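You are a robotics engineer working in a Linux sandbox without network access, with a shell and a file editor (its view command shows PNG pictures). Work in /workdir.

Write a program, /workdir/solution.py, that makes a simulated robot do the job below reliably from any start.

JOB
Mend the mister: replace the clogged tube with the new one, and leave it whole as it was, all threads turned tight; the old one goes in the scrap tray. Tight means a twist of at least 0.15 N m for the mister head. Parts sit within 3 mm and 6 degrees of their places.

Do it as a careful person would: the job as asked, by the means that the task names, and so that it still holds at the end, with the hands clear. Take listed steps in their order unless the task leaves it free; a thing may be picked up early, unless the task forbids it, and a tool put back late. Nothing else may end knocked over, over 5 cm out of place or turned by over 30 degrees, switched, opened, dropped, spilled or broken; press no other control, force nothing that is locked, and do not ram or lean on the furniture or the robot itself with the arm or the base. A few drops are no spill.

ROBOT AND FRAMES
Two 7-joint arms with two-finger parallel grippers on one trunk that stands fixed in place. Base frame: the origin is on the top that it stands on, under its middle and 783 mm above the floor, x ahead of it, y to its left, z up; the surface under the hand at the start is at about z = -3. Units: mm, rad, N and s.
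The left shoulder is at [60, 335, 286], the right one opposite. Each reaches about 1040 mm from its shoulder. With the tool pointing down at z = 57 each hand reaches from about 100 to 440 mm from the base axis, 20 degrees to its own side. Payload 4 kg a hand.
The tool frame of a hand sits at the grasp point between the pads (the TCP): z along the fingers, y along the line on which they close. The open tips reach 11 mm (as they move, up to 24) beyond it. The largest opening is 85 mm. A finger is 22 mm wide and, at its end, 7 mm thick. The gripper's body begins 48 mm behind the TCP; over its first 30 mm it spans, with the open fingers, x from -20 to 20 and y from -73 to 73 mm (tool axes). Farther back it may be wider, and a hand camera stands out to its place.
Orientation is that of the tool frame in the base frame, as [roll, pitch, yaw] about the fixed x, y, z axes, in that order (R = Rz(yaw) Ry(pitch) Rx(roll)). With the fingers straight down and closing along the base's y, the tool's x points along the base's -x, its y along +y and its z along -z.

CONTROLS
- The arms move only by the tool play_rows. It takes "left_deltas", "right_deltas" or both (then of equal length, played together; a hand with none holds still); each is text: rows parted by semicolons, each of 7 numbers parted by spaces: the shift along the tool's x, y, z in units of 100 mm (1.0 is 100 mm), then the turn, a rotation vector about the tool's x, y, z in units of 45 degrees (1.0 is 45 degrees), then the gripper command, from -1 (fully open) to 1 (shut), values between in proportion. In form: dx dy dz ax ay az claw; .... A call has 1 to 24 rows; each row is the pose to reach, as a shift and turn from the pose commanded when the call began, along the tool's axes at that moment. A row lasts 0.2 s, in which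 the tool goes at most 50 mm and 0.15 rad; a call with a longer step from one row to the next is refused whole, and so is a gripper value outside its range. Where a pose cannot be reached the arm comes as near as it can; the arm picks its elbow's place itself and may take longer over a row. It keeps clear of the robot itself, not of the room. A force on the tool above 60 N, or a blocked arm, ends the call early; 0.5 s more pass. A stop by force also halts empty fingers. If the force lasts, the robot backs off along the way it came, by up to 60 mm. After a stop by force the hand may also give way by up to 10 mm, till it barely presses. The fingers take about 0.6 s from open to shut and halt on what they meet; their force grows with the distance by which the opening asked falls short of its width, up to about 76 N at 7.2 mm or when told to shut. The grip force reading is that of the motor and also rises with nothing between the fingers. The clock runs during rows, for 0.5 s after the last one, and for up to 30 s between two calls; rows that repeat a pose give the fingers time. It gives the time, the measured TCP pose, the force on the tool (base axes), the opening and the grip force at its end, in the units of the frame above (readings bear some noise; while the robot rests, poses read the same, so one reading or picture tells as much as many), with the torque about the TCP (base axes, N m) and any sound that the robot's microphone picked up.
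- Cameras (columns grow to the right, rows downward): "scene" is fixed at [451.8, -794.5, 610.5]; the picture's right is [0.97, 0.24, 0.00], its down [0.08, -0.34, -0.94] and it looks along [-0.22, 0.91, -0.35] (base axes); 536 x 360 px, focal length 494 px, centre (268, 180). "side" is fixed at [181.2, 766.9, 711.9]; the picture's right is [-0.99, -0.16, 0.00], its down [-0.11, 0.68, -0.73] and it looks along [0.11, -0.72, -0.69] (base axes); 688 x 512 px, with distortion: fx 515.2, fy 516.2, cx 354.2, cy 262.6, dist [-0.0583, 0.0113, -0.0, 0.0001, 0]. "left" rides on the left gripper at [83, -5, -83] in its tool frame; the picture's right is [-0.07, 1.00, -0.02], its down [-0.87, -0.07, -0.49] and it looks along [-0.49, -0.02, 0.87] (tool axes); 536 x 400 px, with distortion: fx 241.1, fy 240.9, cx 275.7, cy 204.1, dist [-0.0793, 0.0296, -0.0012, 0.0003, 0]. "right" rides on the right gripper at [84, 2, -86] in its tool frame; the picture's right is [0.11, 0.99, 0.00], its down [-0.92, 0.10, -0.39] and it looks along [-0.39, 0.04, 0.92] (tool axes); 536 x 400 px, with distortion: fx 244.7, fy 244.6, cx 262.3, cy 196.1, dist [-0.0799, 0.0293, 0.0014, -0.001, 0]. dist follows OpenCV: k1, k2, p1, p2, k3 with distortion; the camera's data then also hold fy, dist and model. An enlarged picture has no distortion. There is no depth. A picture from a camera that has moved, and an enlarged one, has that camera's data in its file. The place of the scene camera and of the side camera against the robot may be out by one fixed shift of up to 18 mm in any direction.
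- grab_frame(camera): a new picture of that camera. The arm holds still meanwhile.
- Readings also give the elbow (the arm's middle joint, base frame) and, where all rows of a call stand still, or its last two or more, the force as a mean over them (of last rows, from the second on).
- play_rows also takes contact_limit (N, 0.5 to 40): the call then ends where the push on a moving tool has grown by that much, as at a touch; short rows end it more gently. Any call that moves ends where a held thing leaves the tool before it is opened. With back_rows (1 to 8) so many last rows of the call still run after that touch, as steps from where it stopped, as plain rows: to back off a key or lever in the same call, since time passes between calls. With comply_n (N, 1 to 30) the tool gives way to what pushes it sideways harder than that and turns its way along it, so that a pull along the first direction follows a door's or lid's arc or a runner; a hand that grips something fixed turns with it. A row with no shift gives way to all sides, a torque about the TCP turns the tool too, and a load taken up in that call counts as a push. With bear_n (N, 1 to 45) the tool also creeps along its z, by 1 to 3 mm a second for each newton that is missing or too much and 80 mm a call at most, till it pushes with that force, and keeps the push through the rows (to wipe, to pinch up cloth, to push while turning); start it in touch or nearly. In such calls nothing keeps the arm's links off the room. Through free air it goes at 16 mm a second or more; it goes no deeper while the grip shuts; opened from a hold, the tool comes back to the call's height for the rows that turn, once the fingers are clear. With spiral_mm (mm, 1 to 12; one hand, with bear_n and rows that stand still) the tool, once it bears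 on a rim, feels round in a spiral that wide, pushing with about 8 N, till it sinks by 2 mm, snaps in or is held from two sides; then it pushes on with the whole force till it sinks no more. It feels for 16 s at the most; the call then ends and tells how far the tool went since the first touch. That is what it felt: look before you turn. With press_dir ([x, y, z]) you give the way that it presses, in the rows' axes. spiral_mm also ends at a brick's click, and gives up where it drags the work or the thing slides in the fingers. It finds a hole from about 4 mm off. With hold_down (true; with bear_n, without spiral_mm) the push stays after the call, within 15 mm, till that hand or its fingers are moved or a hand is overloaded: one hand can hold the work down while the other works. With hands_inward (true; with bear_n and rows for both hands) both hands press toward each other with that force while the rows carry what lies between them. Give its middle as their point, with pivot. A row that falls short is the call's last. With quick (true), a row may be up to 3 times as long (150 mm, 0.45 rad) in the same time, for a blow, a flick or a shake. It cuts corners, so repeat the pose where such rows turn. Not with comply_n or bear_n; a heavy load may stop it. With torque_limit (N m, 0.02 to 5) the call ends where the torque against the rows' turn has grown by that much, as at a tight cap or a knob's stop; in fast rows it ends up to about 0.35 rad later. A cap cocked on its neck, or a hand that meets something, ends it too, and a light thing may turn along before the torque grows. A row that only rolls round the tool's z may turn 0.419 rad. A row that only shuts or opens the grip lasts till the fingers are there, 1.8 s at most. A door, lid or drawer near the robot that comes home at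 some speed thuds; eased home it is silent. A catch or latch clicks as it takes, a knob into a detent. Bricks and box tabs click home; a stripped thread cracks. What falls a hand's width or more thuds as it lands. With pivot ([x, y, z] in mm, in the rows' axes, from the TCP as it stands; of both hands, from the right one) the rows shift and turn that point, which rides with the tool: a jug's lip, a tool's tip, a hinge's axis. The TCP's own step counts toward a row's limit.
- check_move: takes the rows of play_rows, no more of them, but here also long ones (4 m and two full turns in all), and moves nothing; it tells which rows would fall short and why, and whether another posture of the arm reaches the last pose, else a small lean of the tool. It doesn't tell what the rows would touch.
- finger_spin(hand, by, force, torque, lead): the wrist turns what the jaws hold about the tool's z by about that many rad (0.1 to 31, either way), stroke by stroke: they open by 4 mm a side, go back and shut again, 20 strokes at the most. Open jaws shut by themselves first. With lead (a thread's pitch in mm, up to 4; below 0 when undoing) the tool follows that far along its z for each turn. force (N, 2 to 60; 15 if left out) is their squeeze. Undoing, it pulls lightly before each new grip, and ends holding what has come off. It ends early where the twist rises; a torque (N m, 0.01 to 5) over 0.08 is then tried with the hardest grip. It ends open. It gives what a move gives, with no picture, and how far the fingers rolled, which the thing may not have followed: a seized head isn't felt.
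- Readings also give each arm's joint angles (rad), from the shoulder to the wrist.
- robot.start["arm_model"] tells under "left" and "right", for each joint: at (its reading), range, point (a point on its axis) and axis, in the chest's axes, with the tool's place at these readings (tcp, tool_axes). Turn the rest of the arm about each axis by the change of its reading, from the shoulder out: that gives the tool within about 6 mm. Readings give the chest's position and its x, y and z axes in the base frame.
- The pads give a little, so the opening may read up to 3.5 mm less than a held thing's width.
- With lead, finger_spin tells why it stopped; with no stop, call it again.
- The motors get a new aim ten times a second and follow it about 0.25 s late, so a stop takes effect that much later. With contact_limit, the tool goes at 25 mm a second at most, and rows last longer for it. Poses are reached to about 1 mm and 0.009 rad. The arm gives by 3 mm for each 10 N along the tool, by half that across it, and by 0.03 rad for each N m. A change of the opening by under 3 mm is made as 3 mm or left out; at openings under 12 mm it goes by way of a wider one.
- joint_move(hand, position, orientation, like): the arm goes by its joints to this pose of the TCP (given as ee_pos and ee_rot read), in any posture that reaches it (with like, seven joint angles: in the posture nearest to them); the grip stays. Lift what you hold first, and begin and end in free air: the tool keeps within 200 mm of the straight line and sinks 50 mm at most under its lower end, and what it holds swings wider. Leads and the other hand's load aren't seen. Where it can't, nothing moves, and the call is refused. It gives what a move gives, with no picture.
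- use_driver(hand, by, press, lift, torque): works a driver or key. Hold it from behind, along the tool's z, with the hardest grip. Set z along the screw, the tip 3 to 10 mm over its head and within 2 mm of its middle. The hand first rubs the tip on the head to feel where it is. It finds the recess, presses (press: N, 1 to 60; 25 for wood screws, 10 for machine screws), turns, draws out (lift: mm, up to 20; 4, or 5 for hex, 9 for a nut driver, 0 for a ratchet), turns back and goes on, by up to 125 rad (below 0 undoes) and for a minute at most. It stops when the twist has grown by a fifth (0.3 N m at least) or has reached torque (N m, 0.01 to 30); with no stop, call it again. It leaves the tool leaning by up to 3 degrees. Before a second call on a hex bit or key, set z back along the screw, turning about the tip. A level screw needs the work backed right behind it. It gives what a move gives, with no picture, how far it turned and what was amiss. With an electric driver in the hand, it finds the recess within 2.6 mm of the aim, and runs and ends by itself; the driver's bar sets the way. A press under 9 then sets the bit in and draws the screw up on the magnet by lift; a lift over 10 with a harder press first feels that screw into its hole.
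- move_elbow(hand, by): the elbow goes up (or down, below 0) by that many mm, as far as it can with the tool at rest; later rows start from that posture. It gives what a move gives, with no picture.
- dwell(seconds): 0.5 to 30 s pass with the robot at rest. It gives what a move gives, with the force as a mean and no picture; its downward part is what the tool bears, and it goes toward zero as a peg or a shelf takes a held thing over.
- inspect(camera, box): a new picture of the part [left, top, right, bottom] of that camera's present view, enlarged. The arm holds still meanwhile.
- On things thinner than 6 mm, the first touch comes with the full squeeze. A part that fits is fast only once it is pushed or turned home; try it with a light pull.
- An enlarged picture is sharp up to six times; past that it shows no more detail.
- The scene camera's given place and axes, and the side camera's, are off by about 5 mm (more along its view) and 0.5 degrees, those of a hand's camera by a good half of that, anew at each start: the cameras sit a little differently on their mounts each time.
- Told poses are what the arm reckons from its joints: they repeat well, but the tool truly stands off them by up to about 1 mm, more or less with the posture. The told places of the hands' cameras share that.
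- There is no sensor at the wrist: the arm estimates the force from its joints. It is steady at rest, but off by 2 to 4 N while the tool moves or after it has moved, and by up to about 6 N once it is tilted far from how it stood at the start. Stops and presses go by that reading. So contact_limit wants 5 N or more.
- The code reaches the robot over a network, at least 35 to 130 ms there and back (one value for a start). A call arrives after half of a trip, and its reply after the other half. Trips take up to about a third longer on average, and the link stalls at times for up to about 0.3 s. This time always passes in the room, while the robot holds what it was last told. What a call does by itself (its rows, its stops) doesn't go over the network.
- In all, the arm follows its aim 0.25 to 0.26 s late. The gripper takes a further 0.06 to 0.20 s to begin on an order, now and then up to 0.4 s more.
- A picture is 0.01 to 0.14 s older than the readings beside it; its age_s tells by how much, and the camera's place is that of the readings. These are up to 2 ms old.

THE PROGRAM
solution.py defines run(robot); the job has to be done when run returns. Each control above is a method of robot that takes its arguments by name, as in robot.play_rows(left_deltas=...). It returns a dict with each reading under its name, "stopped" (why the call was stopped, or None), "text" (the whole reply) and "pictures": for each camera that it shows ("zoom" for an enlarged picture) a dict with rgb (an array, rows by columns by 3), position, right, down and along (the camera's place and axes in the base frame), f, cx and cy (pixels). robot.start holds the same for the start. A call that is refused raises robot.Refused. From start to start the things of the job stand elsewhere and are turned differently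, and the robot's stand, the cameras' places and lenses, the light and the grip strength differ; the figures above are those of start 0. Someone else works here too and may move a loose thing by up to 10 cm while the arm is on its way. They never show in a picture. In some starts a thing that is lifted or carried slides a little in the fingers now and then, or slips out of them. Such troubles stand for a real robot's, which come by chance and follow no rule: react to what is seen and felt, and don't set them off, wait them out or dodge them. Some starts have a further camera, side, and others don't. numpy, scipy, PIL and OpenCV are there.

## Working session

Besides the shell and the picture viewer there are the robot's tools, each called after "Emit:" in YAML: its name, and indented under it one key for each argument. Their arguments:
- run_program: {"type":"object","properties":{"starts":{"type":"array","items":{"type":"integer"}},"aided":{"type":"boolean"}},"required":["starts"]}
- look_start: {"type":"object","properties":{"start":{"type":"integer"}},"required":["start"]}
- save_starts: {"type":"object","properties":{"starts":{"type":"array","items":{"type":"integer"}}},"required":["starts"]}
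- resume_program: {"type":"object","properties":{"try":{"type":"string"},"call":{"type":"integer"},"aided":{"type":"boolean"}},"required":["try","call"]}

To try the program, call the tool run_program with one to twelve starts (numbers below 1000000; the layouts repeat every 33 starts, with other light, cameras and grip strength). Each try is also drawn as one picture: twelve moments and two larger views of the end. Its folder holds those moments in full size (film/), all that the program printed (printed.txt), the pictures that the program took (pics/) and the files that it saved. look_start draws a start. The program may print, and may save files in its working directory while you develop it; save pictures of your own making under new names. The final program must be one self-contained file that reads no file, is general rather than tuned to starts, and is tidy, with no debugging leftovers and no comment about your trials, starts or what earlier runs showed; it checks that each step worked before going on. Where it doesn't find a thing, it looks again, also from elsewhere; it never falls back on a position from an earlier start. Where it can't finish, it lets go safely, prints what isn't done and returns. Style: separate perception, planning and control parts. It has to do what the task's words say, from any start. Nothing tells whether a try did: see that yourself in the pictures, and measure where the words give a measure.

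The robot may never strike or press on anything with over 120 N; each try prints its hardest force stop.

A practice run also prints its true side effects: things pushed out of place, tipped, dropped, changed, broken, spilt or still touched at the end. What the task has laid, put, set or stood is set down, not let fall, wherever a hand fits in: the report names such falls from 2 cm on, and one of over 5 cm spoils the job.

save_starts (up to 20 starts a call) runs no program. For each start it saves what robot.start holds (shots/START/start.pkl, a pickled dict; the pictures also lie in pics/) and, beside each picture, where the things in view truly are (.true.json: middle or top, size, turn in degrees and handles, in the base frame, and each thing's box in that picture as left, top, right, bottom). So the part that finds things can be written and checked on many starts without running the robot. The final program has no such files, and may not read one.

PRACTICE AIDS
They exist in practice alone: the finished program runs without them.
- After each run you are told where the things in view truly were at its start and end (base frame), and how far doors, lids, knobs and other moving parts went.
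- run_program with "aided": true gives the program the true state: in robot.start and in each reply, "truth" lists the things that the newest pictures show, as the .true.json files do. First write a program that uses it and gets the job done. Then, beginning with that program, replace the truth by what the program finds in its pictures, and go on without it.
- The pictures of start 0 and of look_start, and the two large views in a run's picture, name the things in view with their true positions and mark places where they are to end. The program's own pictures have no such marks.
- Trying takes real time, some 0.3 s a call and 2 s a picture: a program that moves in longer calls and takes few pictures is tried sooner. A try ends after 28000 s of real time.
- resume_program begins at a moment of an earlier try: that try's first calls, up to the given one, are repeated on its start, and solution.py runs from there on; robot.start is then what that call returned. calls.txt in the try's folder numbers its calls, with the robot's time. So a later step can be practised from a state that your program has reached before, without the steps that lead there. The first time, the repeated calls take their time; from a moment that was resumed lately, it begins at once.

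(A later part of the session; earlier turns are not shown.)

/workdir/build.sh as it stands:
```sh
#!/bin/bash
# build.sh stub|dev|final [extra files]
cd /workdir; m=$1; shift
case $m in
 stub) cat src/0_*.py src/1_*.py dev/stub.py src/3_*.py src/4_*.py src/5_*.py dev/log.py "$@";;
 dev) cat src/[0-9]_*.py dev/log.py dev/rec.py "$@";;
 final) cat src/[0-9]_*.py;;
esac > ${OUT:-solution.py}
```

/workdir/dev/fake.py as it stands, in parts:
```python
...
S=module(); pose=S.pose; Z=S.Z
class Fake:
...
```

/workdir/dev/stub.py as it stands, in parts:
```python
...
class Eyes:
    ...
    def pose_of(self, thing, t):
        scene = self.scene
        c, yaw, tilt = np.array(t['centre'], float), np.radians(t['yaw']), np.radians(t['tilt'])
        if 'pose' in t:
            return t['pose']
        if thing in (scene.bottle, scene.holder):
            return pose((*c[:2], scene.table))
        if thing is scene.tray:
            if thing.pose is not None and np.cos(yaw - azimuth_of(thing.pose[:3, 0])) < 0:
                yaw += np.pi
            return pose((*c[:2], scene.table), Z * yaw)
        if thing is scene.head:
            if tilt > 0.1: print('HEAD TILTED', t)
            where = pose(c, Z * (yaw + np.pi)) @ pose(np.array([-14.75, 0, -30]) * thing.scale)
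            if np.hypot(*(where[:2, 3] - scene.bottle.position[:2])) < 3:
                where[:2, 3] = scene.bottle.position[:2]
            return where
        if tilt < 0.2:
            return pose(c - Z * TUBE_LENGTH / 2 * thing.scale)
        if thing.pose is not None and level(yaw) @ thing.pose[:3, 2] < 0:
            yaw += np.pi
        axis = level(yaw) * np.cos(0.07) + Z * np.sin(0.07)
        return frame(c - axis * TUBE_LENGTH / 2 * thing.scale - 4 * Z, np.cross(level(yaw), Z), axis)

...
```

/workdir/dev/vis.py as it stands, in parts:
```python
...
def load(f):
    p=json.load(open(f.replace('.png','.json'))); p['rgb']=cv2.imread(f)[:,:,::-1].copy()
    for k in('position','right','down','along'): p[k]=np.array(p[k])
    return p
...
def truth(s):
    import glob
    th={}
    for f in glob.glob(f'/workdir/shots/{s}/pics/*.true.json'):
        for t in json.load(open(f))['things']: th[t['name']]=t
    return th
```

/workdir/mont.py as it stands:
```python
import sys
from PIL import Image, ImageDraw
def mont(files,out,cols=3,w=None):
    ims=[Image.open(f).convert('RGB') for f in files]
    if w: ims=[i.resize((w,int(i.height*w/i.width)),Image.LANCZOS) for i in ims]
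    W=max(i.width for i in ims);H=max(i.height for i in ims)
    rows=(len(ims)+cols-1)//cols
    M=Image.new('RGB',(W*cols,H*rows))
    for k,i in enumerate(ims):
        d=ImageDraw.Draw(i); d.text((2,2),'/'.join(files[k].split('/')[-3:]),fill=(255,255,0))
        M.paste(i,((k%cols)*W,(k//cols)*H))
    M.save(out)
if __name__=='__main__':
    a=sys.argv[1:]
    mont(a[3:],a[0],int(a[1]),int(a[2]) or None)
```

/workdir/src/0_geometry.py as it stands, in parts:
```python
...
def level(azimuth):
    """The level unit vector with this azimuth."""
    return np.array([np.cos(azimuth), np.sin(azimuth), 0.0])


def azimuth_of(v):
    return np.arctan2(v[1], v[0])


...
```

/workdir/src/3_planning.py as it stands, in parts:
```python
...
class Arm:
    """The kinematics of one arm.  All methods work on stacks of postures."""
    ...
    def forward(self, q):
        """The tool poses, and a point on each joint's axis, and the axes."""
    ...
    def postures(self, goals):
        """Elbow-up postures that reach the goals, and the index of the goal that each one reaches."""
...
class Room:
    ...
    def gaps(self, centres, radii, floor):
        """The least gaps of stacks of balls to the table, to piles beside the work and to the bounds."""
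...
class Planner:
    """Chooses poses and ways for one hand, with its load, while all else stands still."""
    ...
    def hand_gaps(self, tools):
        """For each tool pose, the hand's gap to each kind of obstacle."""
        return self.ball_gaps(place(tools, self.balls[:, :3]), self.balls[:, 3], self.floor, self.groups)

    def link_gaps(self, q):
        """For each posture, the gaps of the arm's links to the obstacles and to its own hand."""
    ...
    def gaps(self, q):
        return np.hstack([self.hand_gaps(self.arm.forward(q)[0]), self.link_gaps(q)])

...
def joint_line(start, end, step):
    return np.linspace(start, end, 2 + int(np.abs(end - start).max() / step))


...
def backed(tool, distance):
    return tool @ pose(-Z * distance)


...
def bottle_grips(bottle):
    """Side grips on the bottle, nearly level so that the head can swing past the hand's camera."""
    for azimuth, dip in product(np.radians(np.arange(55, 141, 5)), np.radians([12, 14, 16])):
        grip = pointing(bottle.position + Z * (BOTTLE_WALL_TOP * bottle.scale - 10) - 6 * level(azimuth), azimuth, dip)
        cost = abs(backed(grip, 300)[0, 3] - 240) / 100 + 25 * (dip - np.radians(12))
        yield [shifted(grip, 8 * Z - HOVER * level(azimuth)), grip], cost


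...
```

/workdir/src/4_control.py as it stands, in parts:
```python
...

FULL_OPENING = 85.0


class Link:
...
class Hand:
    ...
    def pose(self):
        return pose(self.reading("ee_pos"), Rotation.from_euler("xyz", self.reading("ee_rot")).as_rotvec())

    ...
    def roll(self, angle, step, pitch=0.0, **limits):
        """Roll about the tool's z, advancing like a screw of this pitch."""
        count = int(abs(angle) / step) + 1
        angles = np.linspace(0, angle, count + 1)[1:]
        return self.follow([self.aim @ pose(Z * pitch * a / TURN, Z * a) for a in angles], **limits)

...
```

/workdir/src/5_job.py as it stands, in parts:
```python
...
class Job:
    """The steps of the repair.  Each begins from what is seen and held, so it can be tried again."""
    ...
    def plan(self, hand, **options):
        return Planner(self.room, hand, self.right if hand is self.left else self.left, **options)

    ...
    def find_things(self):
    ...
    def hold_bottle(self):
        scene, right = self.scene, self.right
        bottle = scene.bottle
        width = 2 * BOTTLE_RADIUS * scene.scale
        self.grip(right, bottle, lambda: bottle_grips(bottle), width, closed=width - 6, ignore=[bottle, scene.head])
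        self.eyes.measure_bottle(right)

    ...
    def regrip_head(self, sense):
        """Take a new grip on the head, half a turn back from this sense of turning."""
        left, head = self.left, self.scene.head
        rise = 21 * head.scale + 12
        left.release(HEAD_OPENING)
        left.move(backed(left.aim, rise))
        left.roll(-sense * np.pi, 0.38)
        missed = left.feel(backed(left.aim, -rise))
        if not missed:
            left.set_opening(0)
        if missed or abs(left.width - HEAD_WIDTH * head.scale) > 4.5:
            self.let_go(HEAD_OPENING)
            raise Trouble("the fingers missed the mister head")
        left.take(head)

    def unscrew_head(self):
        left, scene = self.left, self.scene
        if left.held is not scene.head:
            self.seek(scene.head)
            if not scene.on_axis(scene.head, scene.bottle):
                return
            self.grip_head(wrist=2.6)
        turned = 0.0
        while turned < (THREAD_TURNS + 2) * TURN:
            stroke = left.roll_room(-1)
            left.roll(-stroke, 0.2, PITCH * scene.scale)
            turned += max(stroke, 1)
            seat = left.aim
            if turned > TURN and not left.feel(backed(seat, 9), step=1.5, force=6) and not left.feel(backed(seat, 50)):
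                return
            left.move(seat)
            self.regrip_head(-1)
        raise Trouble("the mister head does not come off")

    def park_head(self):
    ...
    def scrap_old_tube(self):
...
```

```bash
cd /workdir && python - <<'E'
import re,sys,pickle,numpy as np
sys.path.insert(0,'dev')
from fake import S
for run,s in(('012_start3',3),('012_start2',2),('012_start0',0)):
  d=pickle.load(open(f'shots/{s}/start.pkl','rb')); A=S.Arm(d,'left')
  print(run)
  for l in open(f'runs/{run}/log.txt'):
    if ' L [' in l and ('roll<' in l) and int(l.split()[0])<75:
        q=np.array(eval(re.search(r' q (\[[^\]]*\])',l).group(1))); P=A.forward(q[None])[1][0]
        print(l.split()[0],l.split()[4][:14],q,'elbow',P[3].round(),'blocked' in l)
E
python mont.py /tmp/m.png 2 0 shots/3/pics/000_side.png $(ls runs/012_start3/pics/*side.png | tail -1)
```

```text
012_start3
36 roll<unscrew_h [ 0.7  0.2  0.3  2.1 -0.1  0.8 -2.2] elbow [129. 279. 698.] False
37 roll<unscrew_h [ 0.8  0.2  0.4  2.1 -0.1  0.8 -2.8] elbow [124. 272. 698.] False
41 roll<regrip_he [-0.6  0.5 -1.5  2.1  0.6  1.1 -0.8] elbow [216. 450. 658.] True
44 roll<unscrew_h [-0.1  0.3 -0.7  2.1  0.2  0.9 -2.8] elbow [179. 349. 689.] False
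49 roll<regrip_he [-0.6  0.5 -1.5  2.1  0.6  1.1 -1.3] elbow [216. 450. 658.] True
67 roll<unscrew_h [ 0.5  0.2  0.1  2.1 -0.   0.8 -2.8] elbow [137. 294. 698.] False
71 roll<regrip_he [-0.6  0.5 -1.5  2.   0.6  1.1 -0.9] elbow [216. 450. 658.] True
74 roll<unscrew_h [-0.2  0.3 -0.7  2.1  0.2  0.8 -2.8] elbow [177. 361. 689.] False
012_start2
35 roll<unscrew_h [ 1.   0.1  0.7  2.2 -0.1  0.8 -2.8] elbow [ 91. 295. 704.] False
39 roll<regrip_he [-0.6  0.2 -1.3  2.1  0.3  1.  -0.1] elbow [119. 382. 699.] False
42 roll<unscrew_h [ 0.   0.1 -0.5  2.2  0.1  0.8 -2.8] elbow [ 99. 336. 705.] False
47 roll<regrip_he [-0.7  0.7 -1.7  2.1  0.7  1.3 -0.5] elbow [256. 511. 612.] False
50 roll<unscrew_h [-0.3  0.2 -0.8  2.2  0.2  0.9 -2.8] elbow [134. 360. 699.] False
012_start0
36 roll<unscrew_h [ 1.2  0.2  0.6  2.1 -0.2  0.9 -2. ] elbow [ 98. 251. 697.] False
37 roll<unscrew_h [ 1.3  0.2  0.7  2.1 -0.2  0.9 -2.8] elbow [ 90. 248. 697.] False
41 roll<regrip_he [-0.3  0.4 -1.3  2.   0.4  1.1 -0.4] elbow [208. 387. 676.] False
44 roll<unscrew_h [ 0.2  0.2 -0.5  2.1  0.1  0.9 -2.8] elbow [140. 320. 699.] False
49 roll<regrip_he [-0.3  0.8 -1.8  2.   0.8  1.4 -0.5] elbow [340. 431. 583.] False
52 roll<unscrew_h [-0.1  0.3 -0.9  2.1  0.3  0.9 -2.8] elbow [178. 350. 689.] False
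```

View /tmp/m.png

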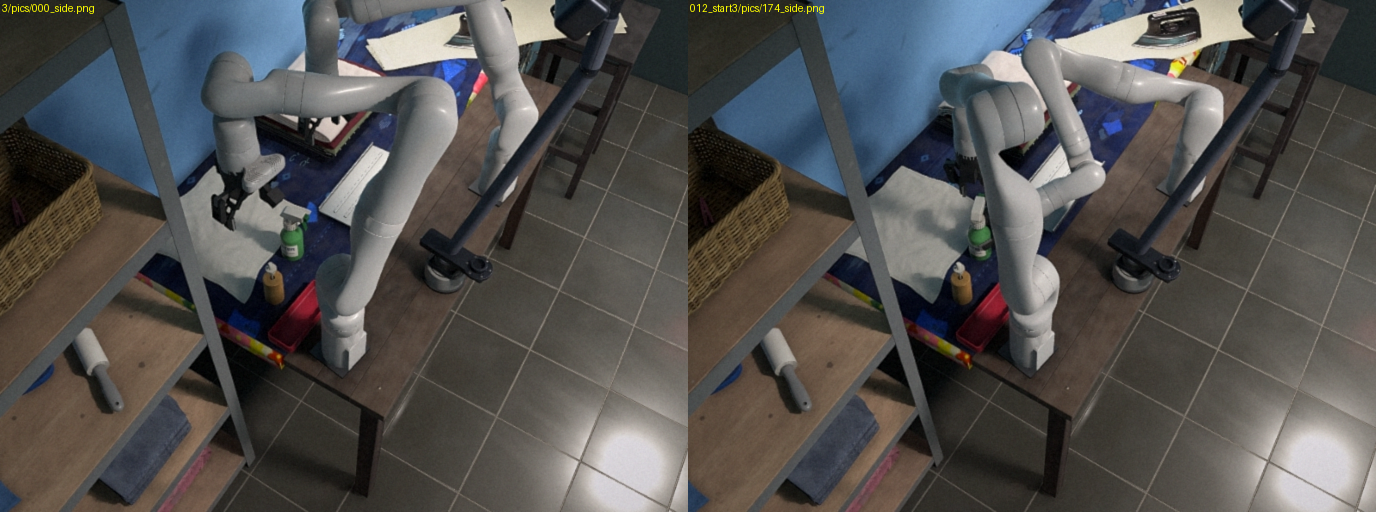

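```bash
cd /workdir && python - <<'E'
p='/workdir/src/5_job.py'; s=open(p).read()
s=s.replace("left.roll(-sense * np.pi, 0.38)","left.roll(-sense * np.pi, ROLL_STEP)").replace("left.roll(-stroke, 0.2,","left.roll(-stroke, ROLL_STEP,")
open(p,'w').write(s)
p='/workdir/src/4_control.py'; s=open(p).read()
s=s.replace("FULL_OPENING = 85.0\n","FULL_OPENING = 85.0\nROLL_STEP = 0.18  # the last joint alone keeps up with this; faster rows swing the elbow\n")
open(p,'w').write(s)
p='/workdir/dev/stub.py'; s=open(p).read()
s=s.replace("""        if thing.pose is not None and level(yaw) @ thing.pose[:3, 2] < 0:
            yaw += np.pi
        axis""","""        yaw = azimuth_of(thing.pose[:3, 2])
        axis""")
open(p,'w').write(s)
E
cat > /tmp/t.py <<'E'
import sys; sys.path.insert(0,'/workdir/dev')
from fake import *
os.chdir('/tmp/fake')
np.set_printoptions(precision=2,suppress=True,linewidth=200)
for n in (14,16):
    f=Fake(n); j=S.Job(f); j.find_things()
    P=j.plan(j.right,ignore=[j.scene.bottle,j.scene.head])
    for route,c in list(S.bottle_grips(j.scene.bottle))[::6]:
        q,_=P.arm.postures(np.array(route[:1]))
        print(n,round(np.degrees(S.azimuth_of(route[0][:3,2]))),P.hand_gaps(np.array(route)).min(0).round(),len(q),'wrist dist',np.linalg.norm(S.backed(route[0],309)[:3,3]-P.arm.shoulder).round(),P.link_gaps(q).min(1).round() if len(q) else '')
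way=S.Planner.way
def w(self,goal):
    try: return way(self,goal)
    except S.Trouble:
        print(self.q,goal); print(self.gaps(np.array([self.q,goal])).round()); print(self.gaps(S.joint_line(self.q,goal,.03)).min(0).round()); raise
S.Planner.way=w
for n in (1,5,31):
    f=Fake(n); j=S.Job(f); j.find_things(); j.hold_bottle(); j.park_head()
    try: j.scrap_old_tube()
    except S.Trouble as e: print(e)
E
python /tmp/t.py
```

```text
14 55 [ -5.  48. 348. 284. 303. -12. 125. 106. 148.] 0 wrist dist 159.0 
14 65 [ -5.  34. 355. 276. 309.  27. 133. 114. 154.] 0 wrist dist 182.0 
14 75 [ -5.  14. 362. 266. 314.  81. 126. 107. 161.] 0 wrist dist 224.0 
14 85 [ -5.  -6. 370. 256. 316. 140. 118.  99. 169.] 4 wrist dist 276.0 [49. 49. 49. 49.]
14 95 [ -5. -10. 370. 241. 317. 168. 110.  91. 177.] 5 wrist dist 332.0 [-4. -4. -4. -4. -4.]
14 105 [ -5. -39. 362. 197. 317. 180. 103.  83. 182.] 5 wrist dist 388.0 [-11. -11. -11. -11. -11.]
14 115 [ -5. -42. 355. 141. 315. 188.  96.  76. 174.] 5 wrist dist 444.0 [-11. -11. -11. -11. -11.]
14 125 [ -5. -42. 348.  90. 311. 192.  90.  70. 166.] 5 wrist dist 498.0 [-11. -11. -11. -11. -11.]
14 135 [ -5. -42. 342.  45. 305. 198.  86.  66. 158.] 4 wrist dist 549.0 [-11. -11. -11. -11.]
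16 55 [  6.  13. 237. 227. 190. 100.  37.  14.  68.] 0 wrist dist 233.0 
16 65 [  6.  -7. 244. 219. 196. 129.  45.  22.  77.] 0 wrist dist 241.0 
16 75 [  6. -10. 251. 209. 202. 161.  53.  30.  79.] 4 wrist dist 272.0 [70. 63. 70. 63.]
16 85 [  6. -20. 259. 199. 207. 188.  61.  38.  83.] 4 wrist dist 320.0 [19. 19. 19. 19.]
16 95 [  6. -36. 259. 184. 212. 209.  68.  46.  88.] 5 wrist dist 376.0 [-0. -0.  0.  0.  0.]
16 105 [  6. -36. 251. 140. 215. 223.  74.  52.  95.] 5 wrist dist 437.0 [-0. -0.  0.  0.  0.]
16 115 [  6. -36. 244.  84. 217. 231.  67.  45. 102.] 6 wrist dist 499.0 [-0. -0. -0.  0.  0.  0.]
16 125 [  6. -33. 237.  33. 218. 242.  59.  37. 110.] 6 wrist dist 559.0 [-0. -0. -0.  0.  0.  0.]
16 135 [  6. -33. 231. -12. 218. 253.  52.  29. 117.] 4 wrist dist 618.0 [-42. -42. -42. -42.]
[-0.38  0.24 -0.04  2.12 -0.51  1.52 -0.48] [-1.68  0.48  0.    2.33 -0.42  0.94 -2.43]
[[147. 194. 122. 115.  50.  86.  13. 143. 189. 215. 165. 402. 468.  93.  96. 369. 238. 384. 418. 321. 358. 436. 195. 418. 157. 306. 244.  95.]
 [ 80. 341.  25. 325. 132.  39. 122. 223.  51.  47.  45. 292. 648.  90. 426. 487. 181. 462. 547. 290. 315. 321. 190. 435.  79. 404. 261.  80.]]
[ 80. 194. -57. 115.  50.  32.  11. 138.  23.  37.  45. 292. 468. -79.  96. 369. 181. 384. 418. 256. 292. 321. 190. 418.  30. 304. 244.  80.]
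there is no clear way for the arm
[ 0.04  0.4  -0.02  1.62 -0.47  1.59 -0.74] [ 1.69  0.52  0.6   2.4   0.32  0.77 -2.53]
[[156. 137.  99. 100.  50. 242.  14. 183. 122. 126. 170. 466. 473.  57.  79. 265. 303. 408. 545. 376. 416. 503. 192. 440.  46. 359. 234. 207.]
 [ 80. 191.  58. 345.  32.  81.  94.  89.  84.  64.  45. 290. 308. 270. 436.  14. 125. 279. 259. 332. 352. 336. 189. 432.  77. 521. 177.  90.]]
[ 59. 137.  58. 100.  -3.  81.   5.  87.  84.  64.  25. 290. 269.  57.  79. -40. 125. 244. 259. 298. 330. 336. 189. 428.  46. 356. 151.  90.]
there is no clear way for the arm
```

```bash
cd /workdir && python - <<'E'
import sys,numpy as np
sys.path.insert(0,'dev')
from vis import truth
for s in range(40):
    t=truth(s); c=[p for n,v in t.items() if 'corners' in v and 'napkin' not in n and v['top_z']>20 and v['centre'][0]>350 and v['centre'][1]>-560 for p in v['corners']]
    b=t['mister bottle']['centre']
    if c: c=np.array(c); c=c[c[:,1]>c[:,1].max()-120]; print(s,'pile x',c[:,0].min(),'dx',c[:,0].min()-b[0],'dy',c[c[:,0]<c[:,0].min()+80][:,1].max()-b[1],end=' | ')
E
```

```text
2 pile x 429.0 dx 117.0 dy -266.0 | 3 pile x 454.0 dx 114.0 dy -303.0 | 4 pile x 407.0 dx 128.0 dy -229.0 | 5 pile x 402.0 dx 166.0 dy -223.0 | 6 pile x 421.0 dx 161.0 dy -234.0 | 10 pile x 440.0 dx 182.0 dy -276.0 | 11 pile x 418.0 dx 136.0 dy -207.0 | 18 pile x 368.0 dx 78.0 dy -326.0 | 19 pile x 402.0 dx 101.0 dy -207.0 | 21 pile x 462.0 dx 181.0 dy -197.0 | 22 pile x 374.0 dx 170.0 dy -261.0 | 23 pile x 392.0 dx 146.0 dy -215.0 | 26 pile x 462.0 dx 167.0 dy -220.0 | 27 pile x 396.0 dx 107.0 dy -230.0 | 28 pile x 468.0 dx 145.0 dy -248.0 | 30 pile x 424.0 dx 131.0 dy -282.0 | 34 pile x 418.0 dx 61.0 dy -340.0 | 35 pile x 449.0 dx 137.0 dy -271.0 | 36 pile x 454.0 dx 114.0 dy -303.0 | 37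 pile x 407.0 dx 128.0 dy -229.0 | 38 pile x 402.0 dx 166.0 dy -223.0 | 39 pile x 421.0 dx 161.0 dy -234.0 | 
```

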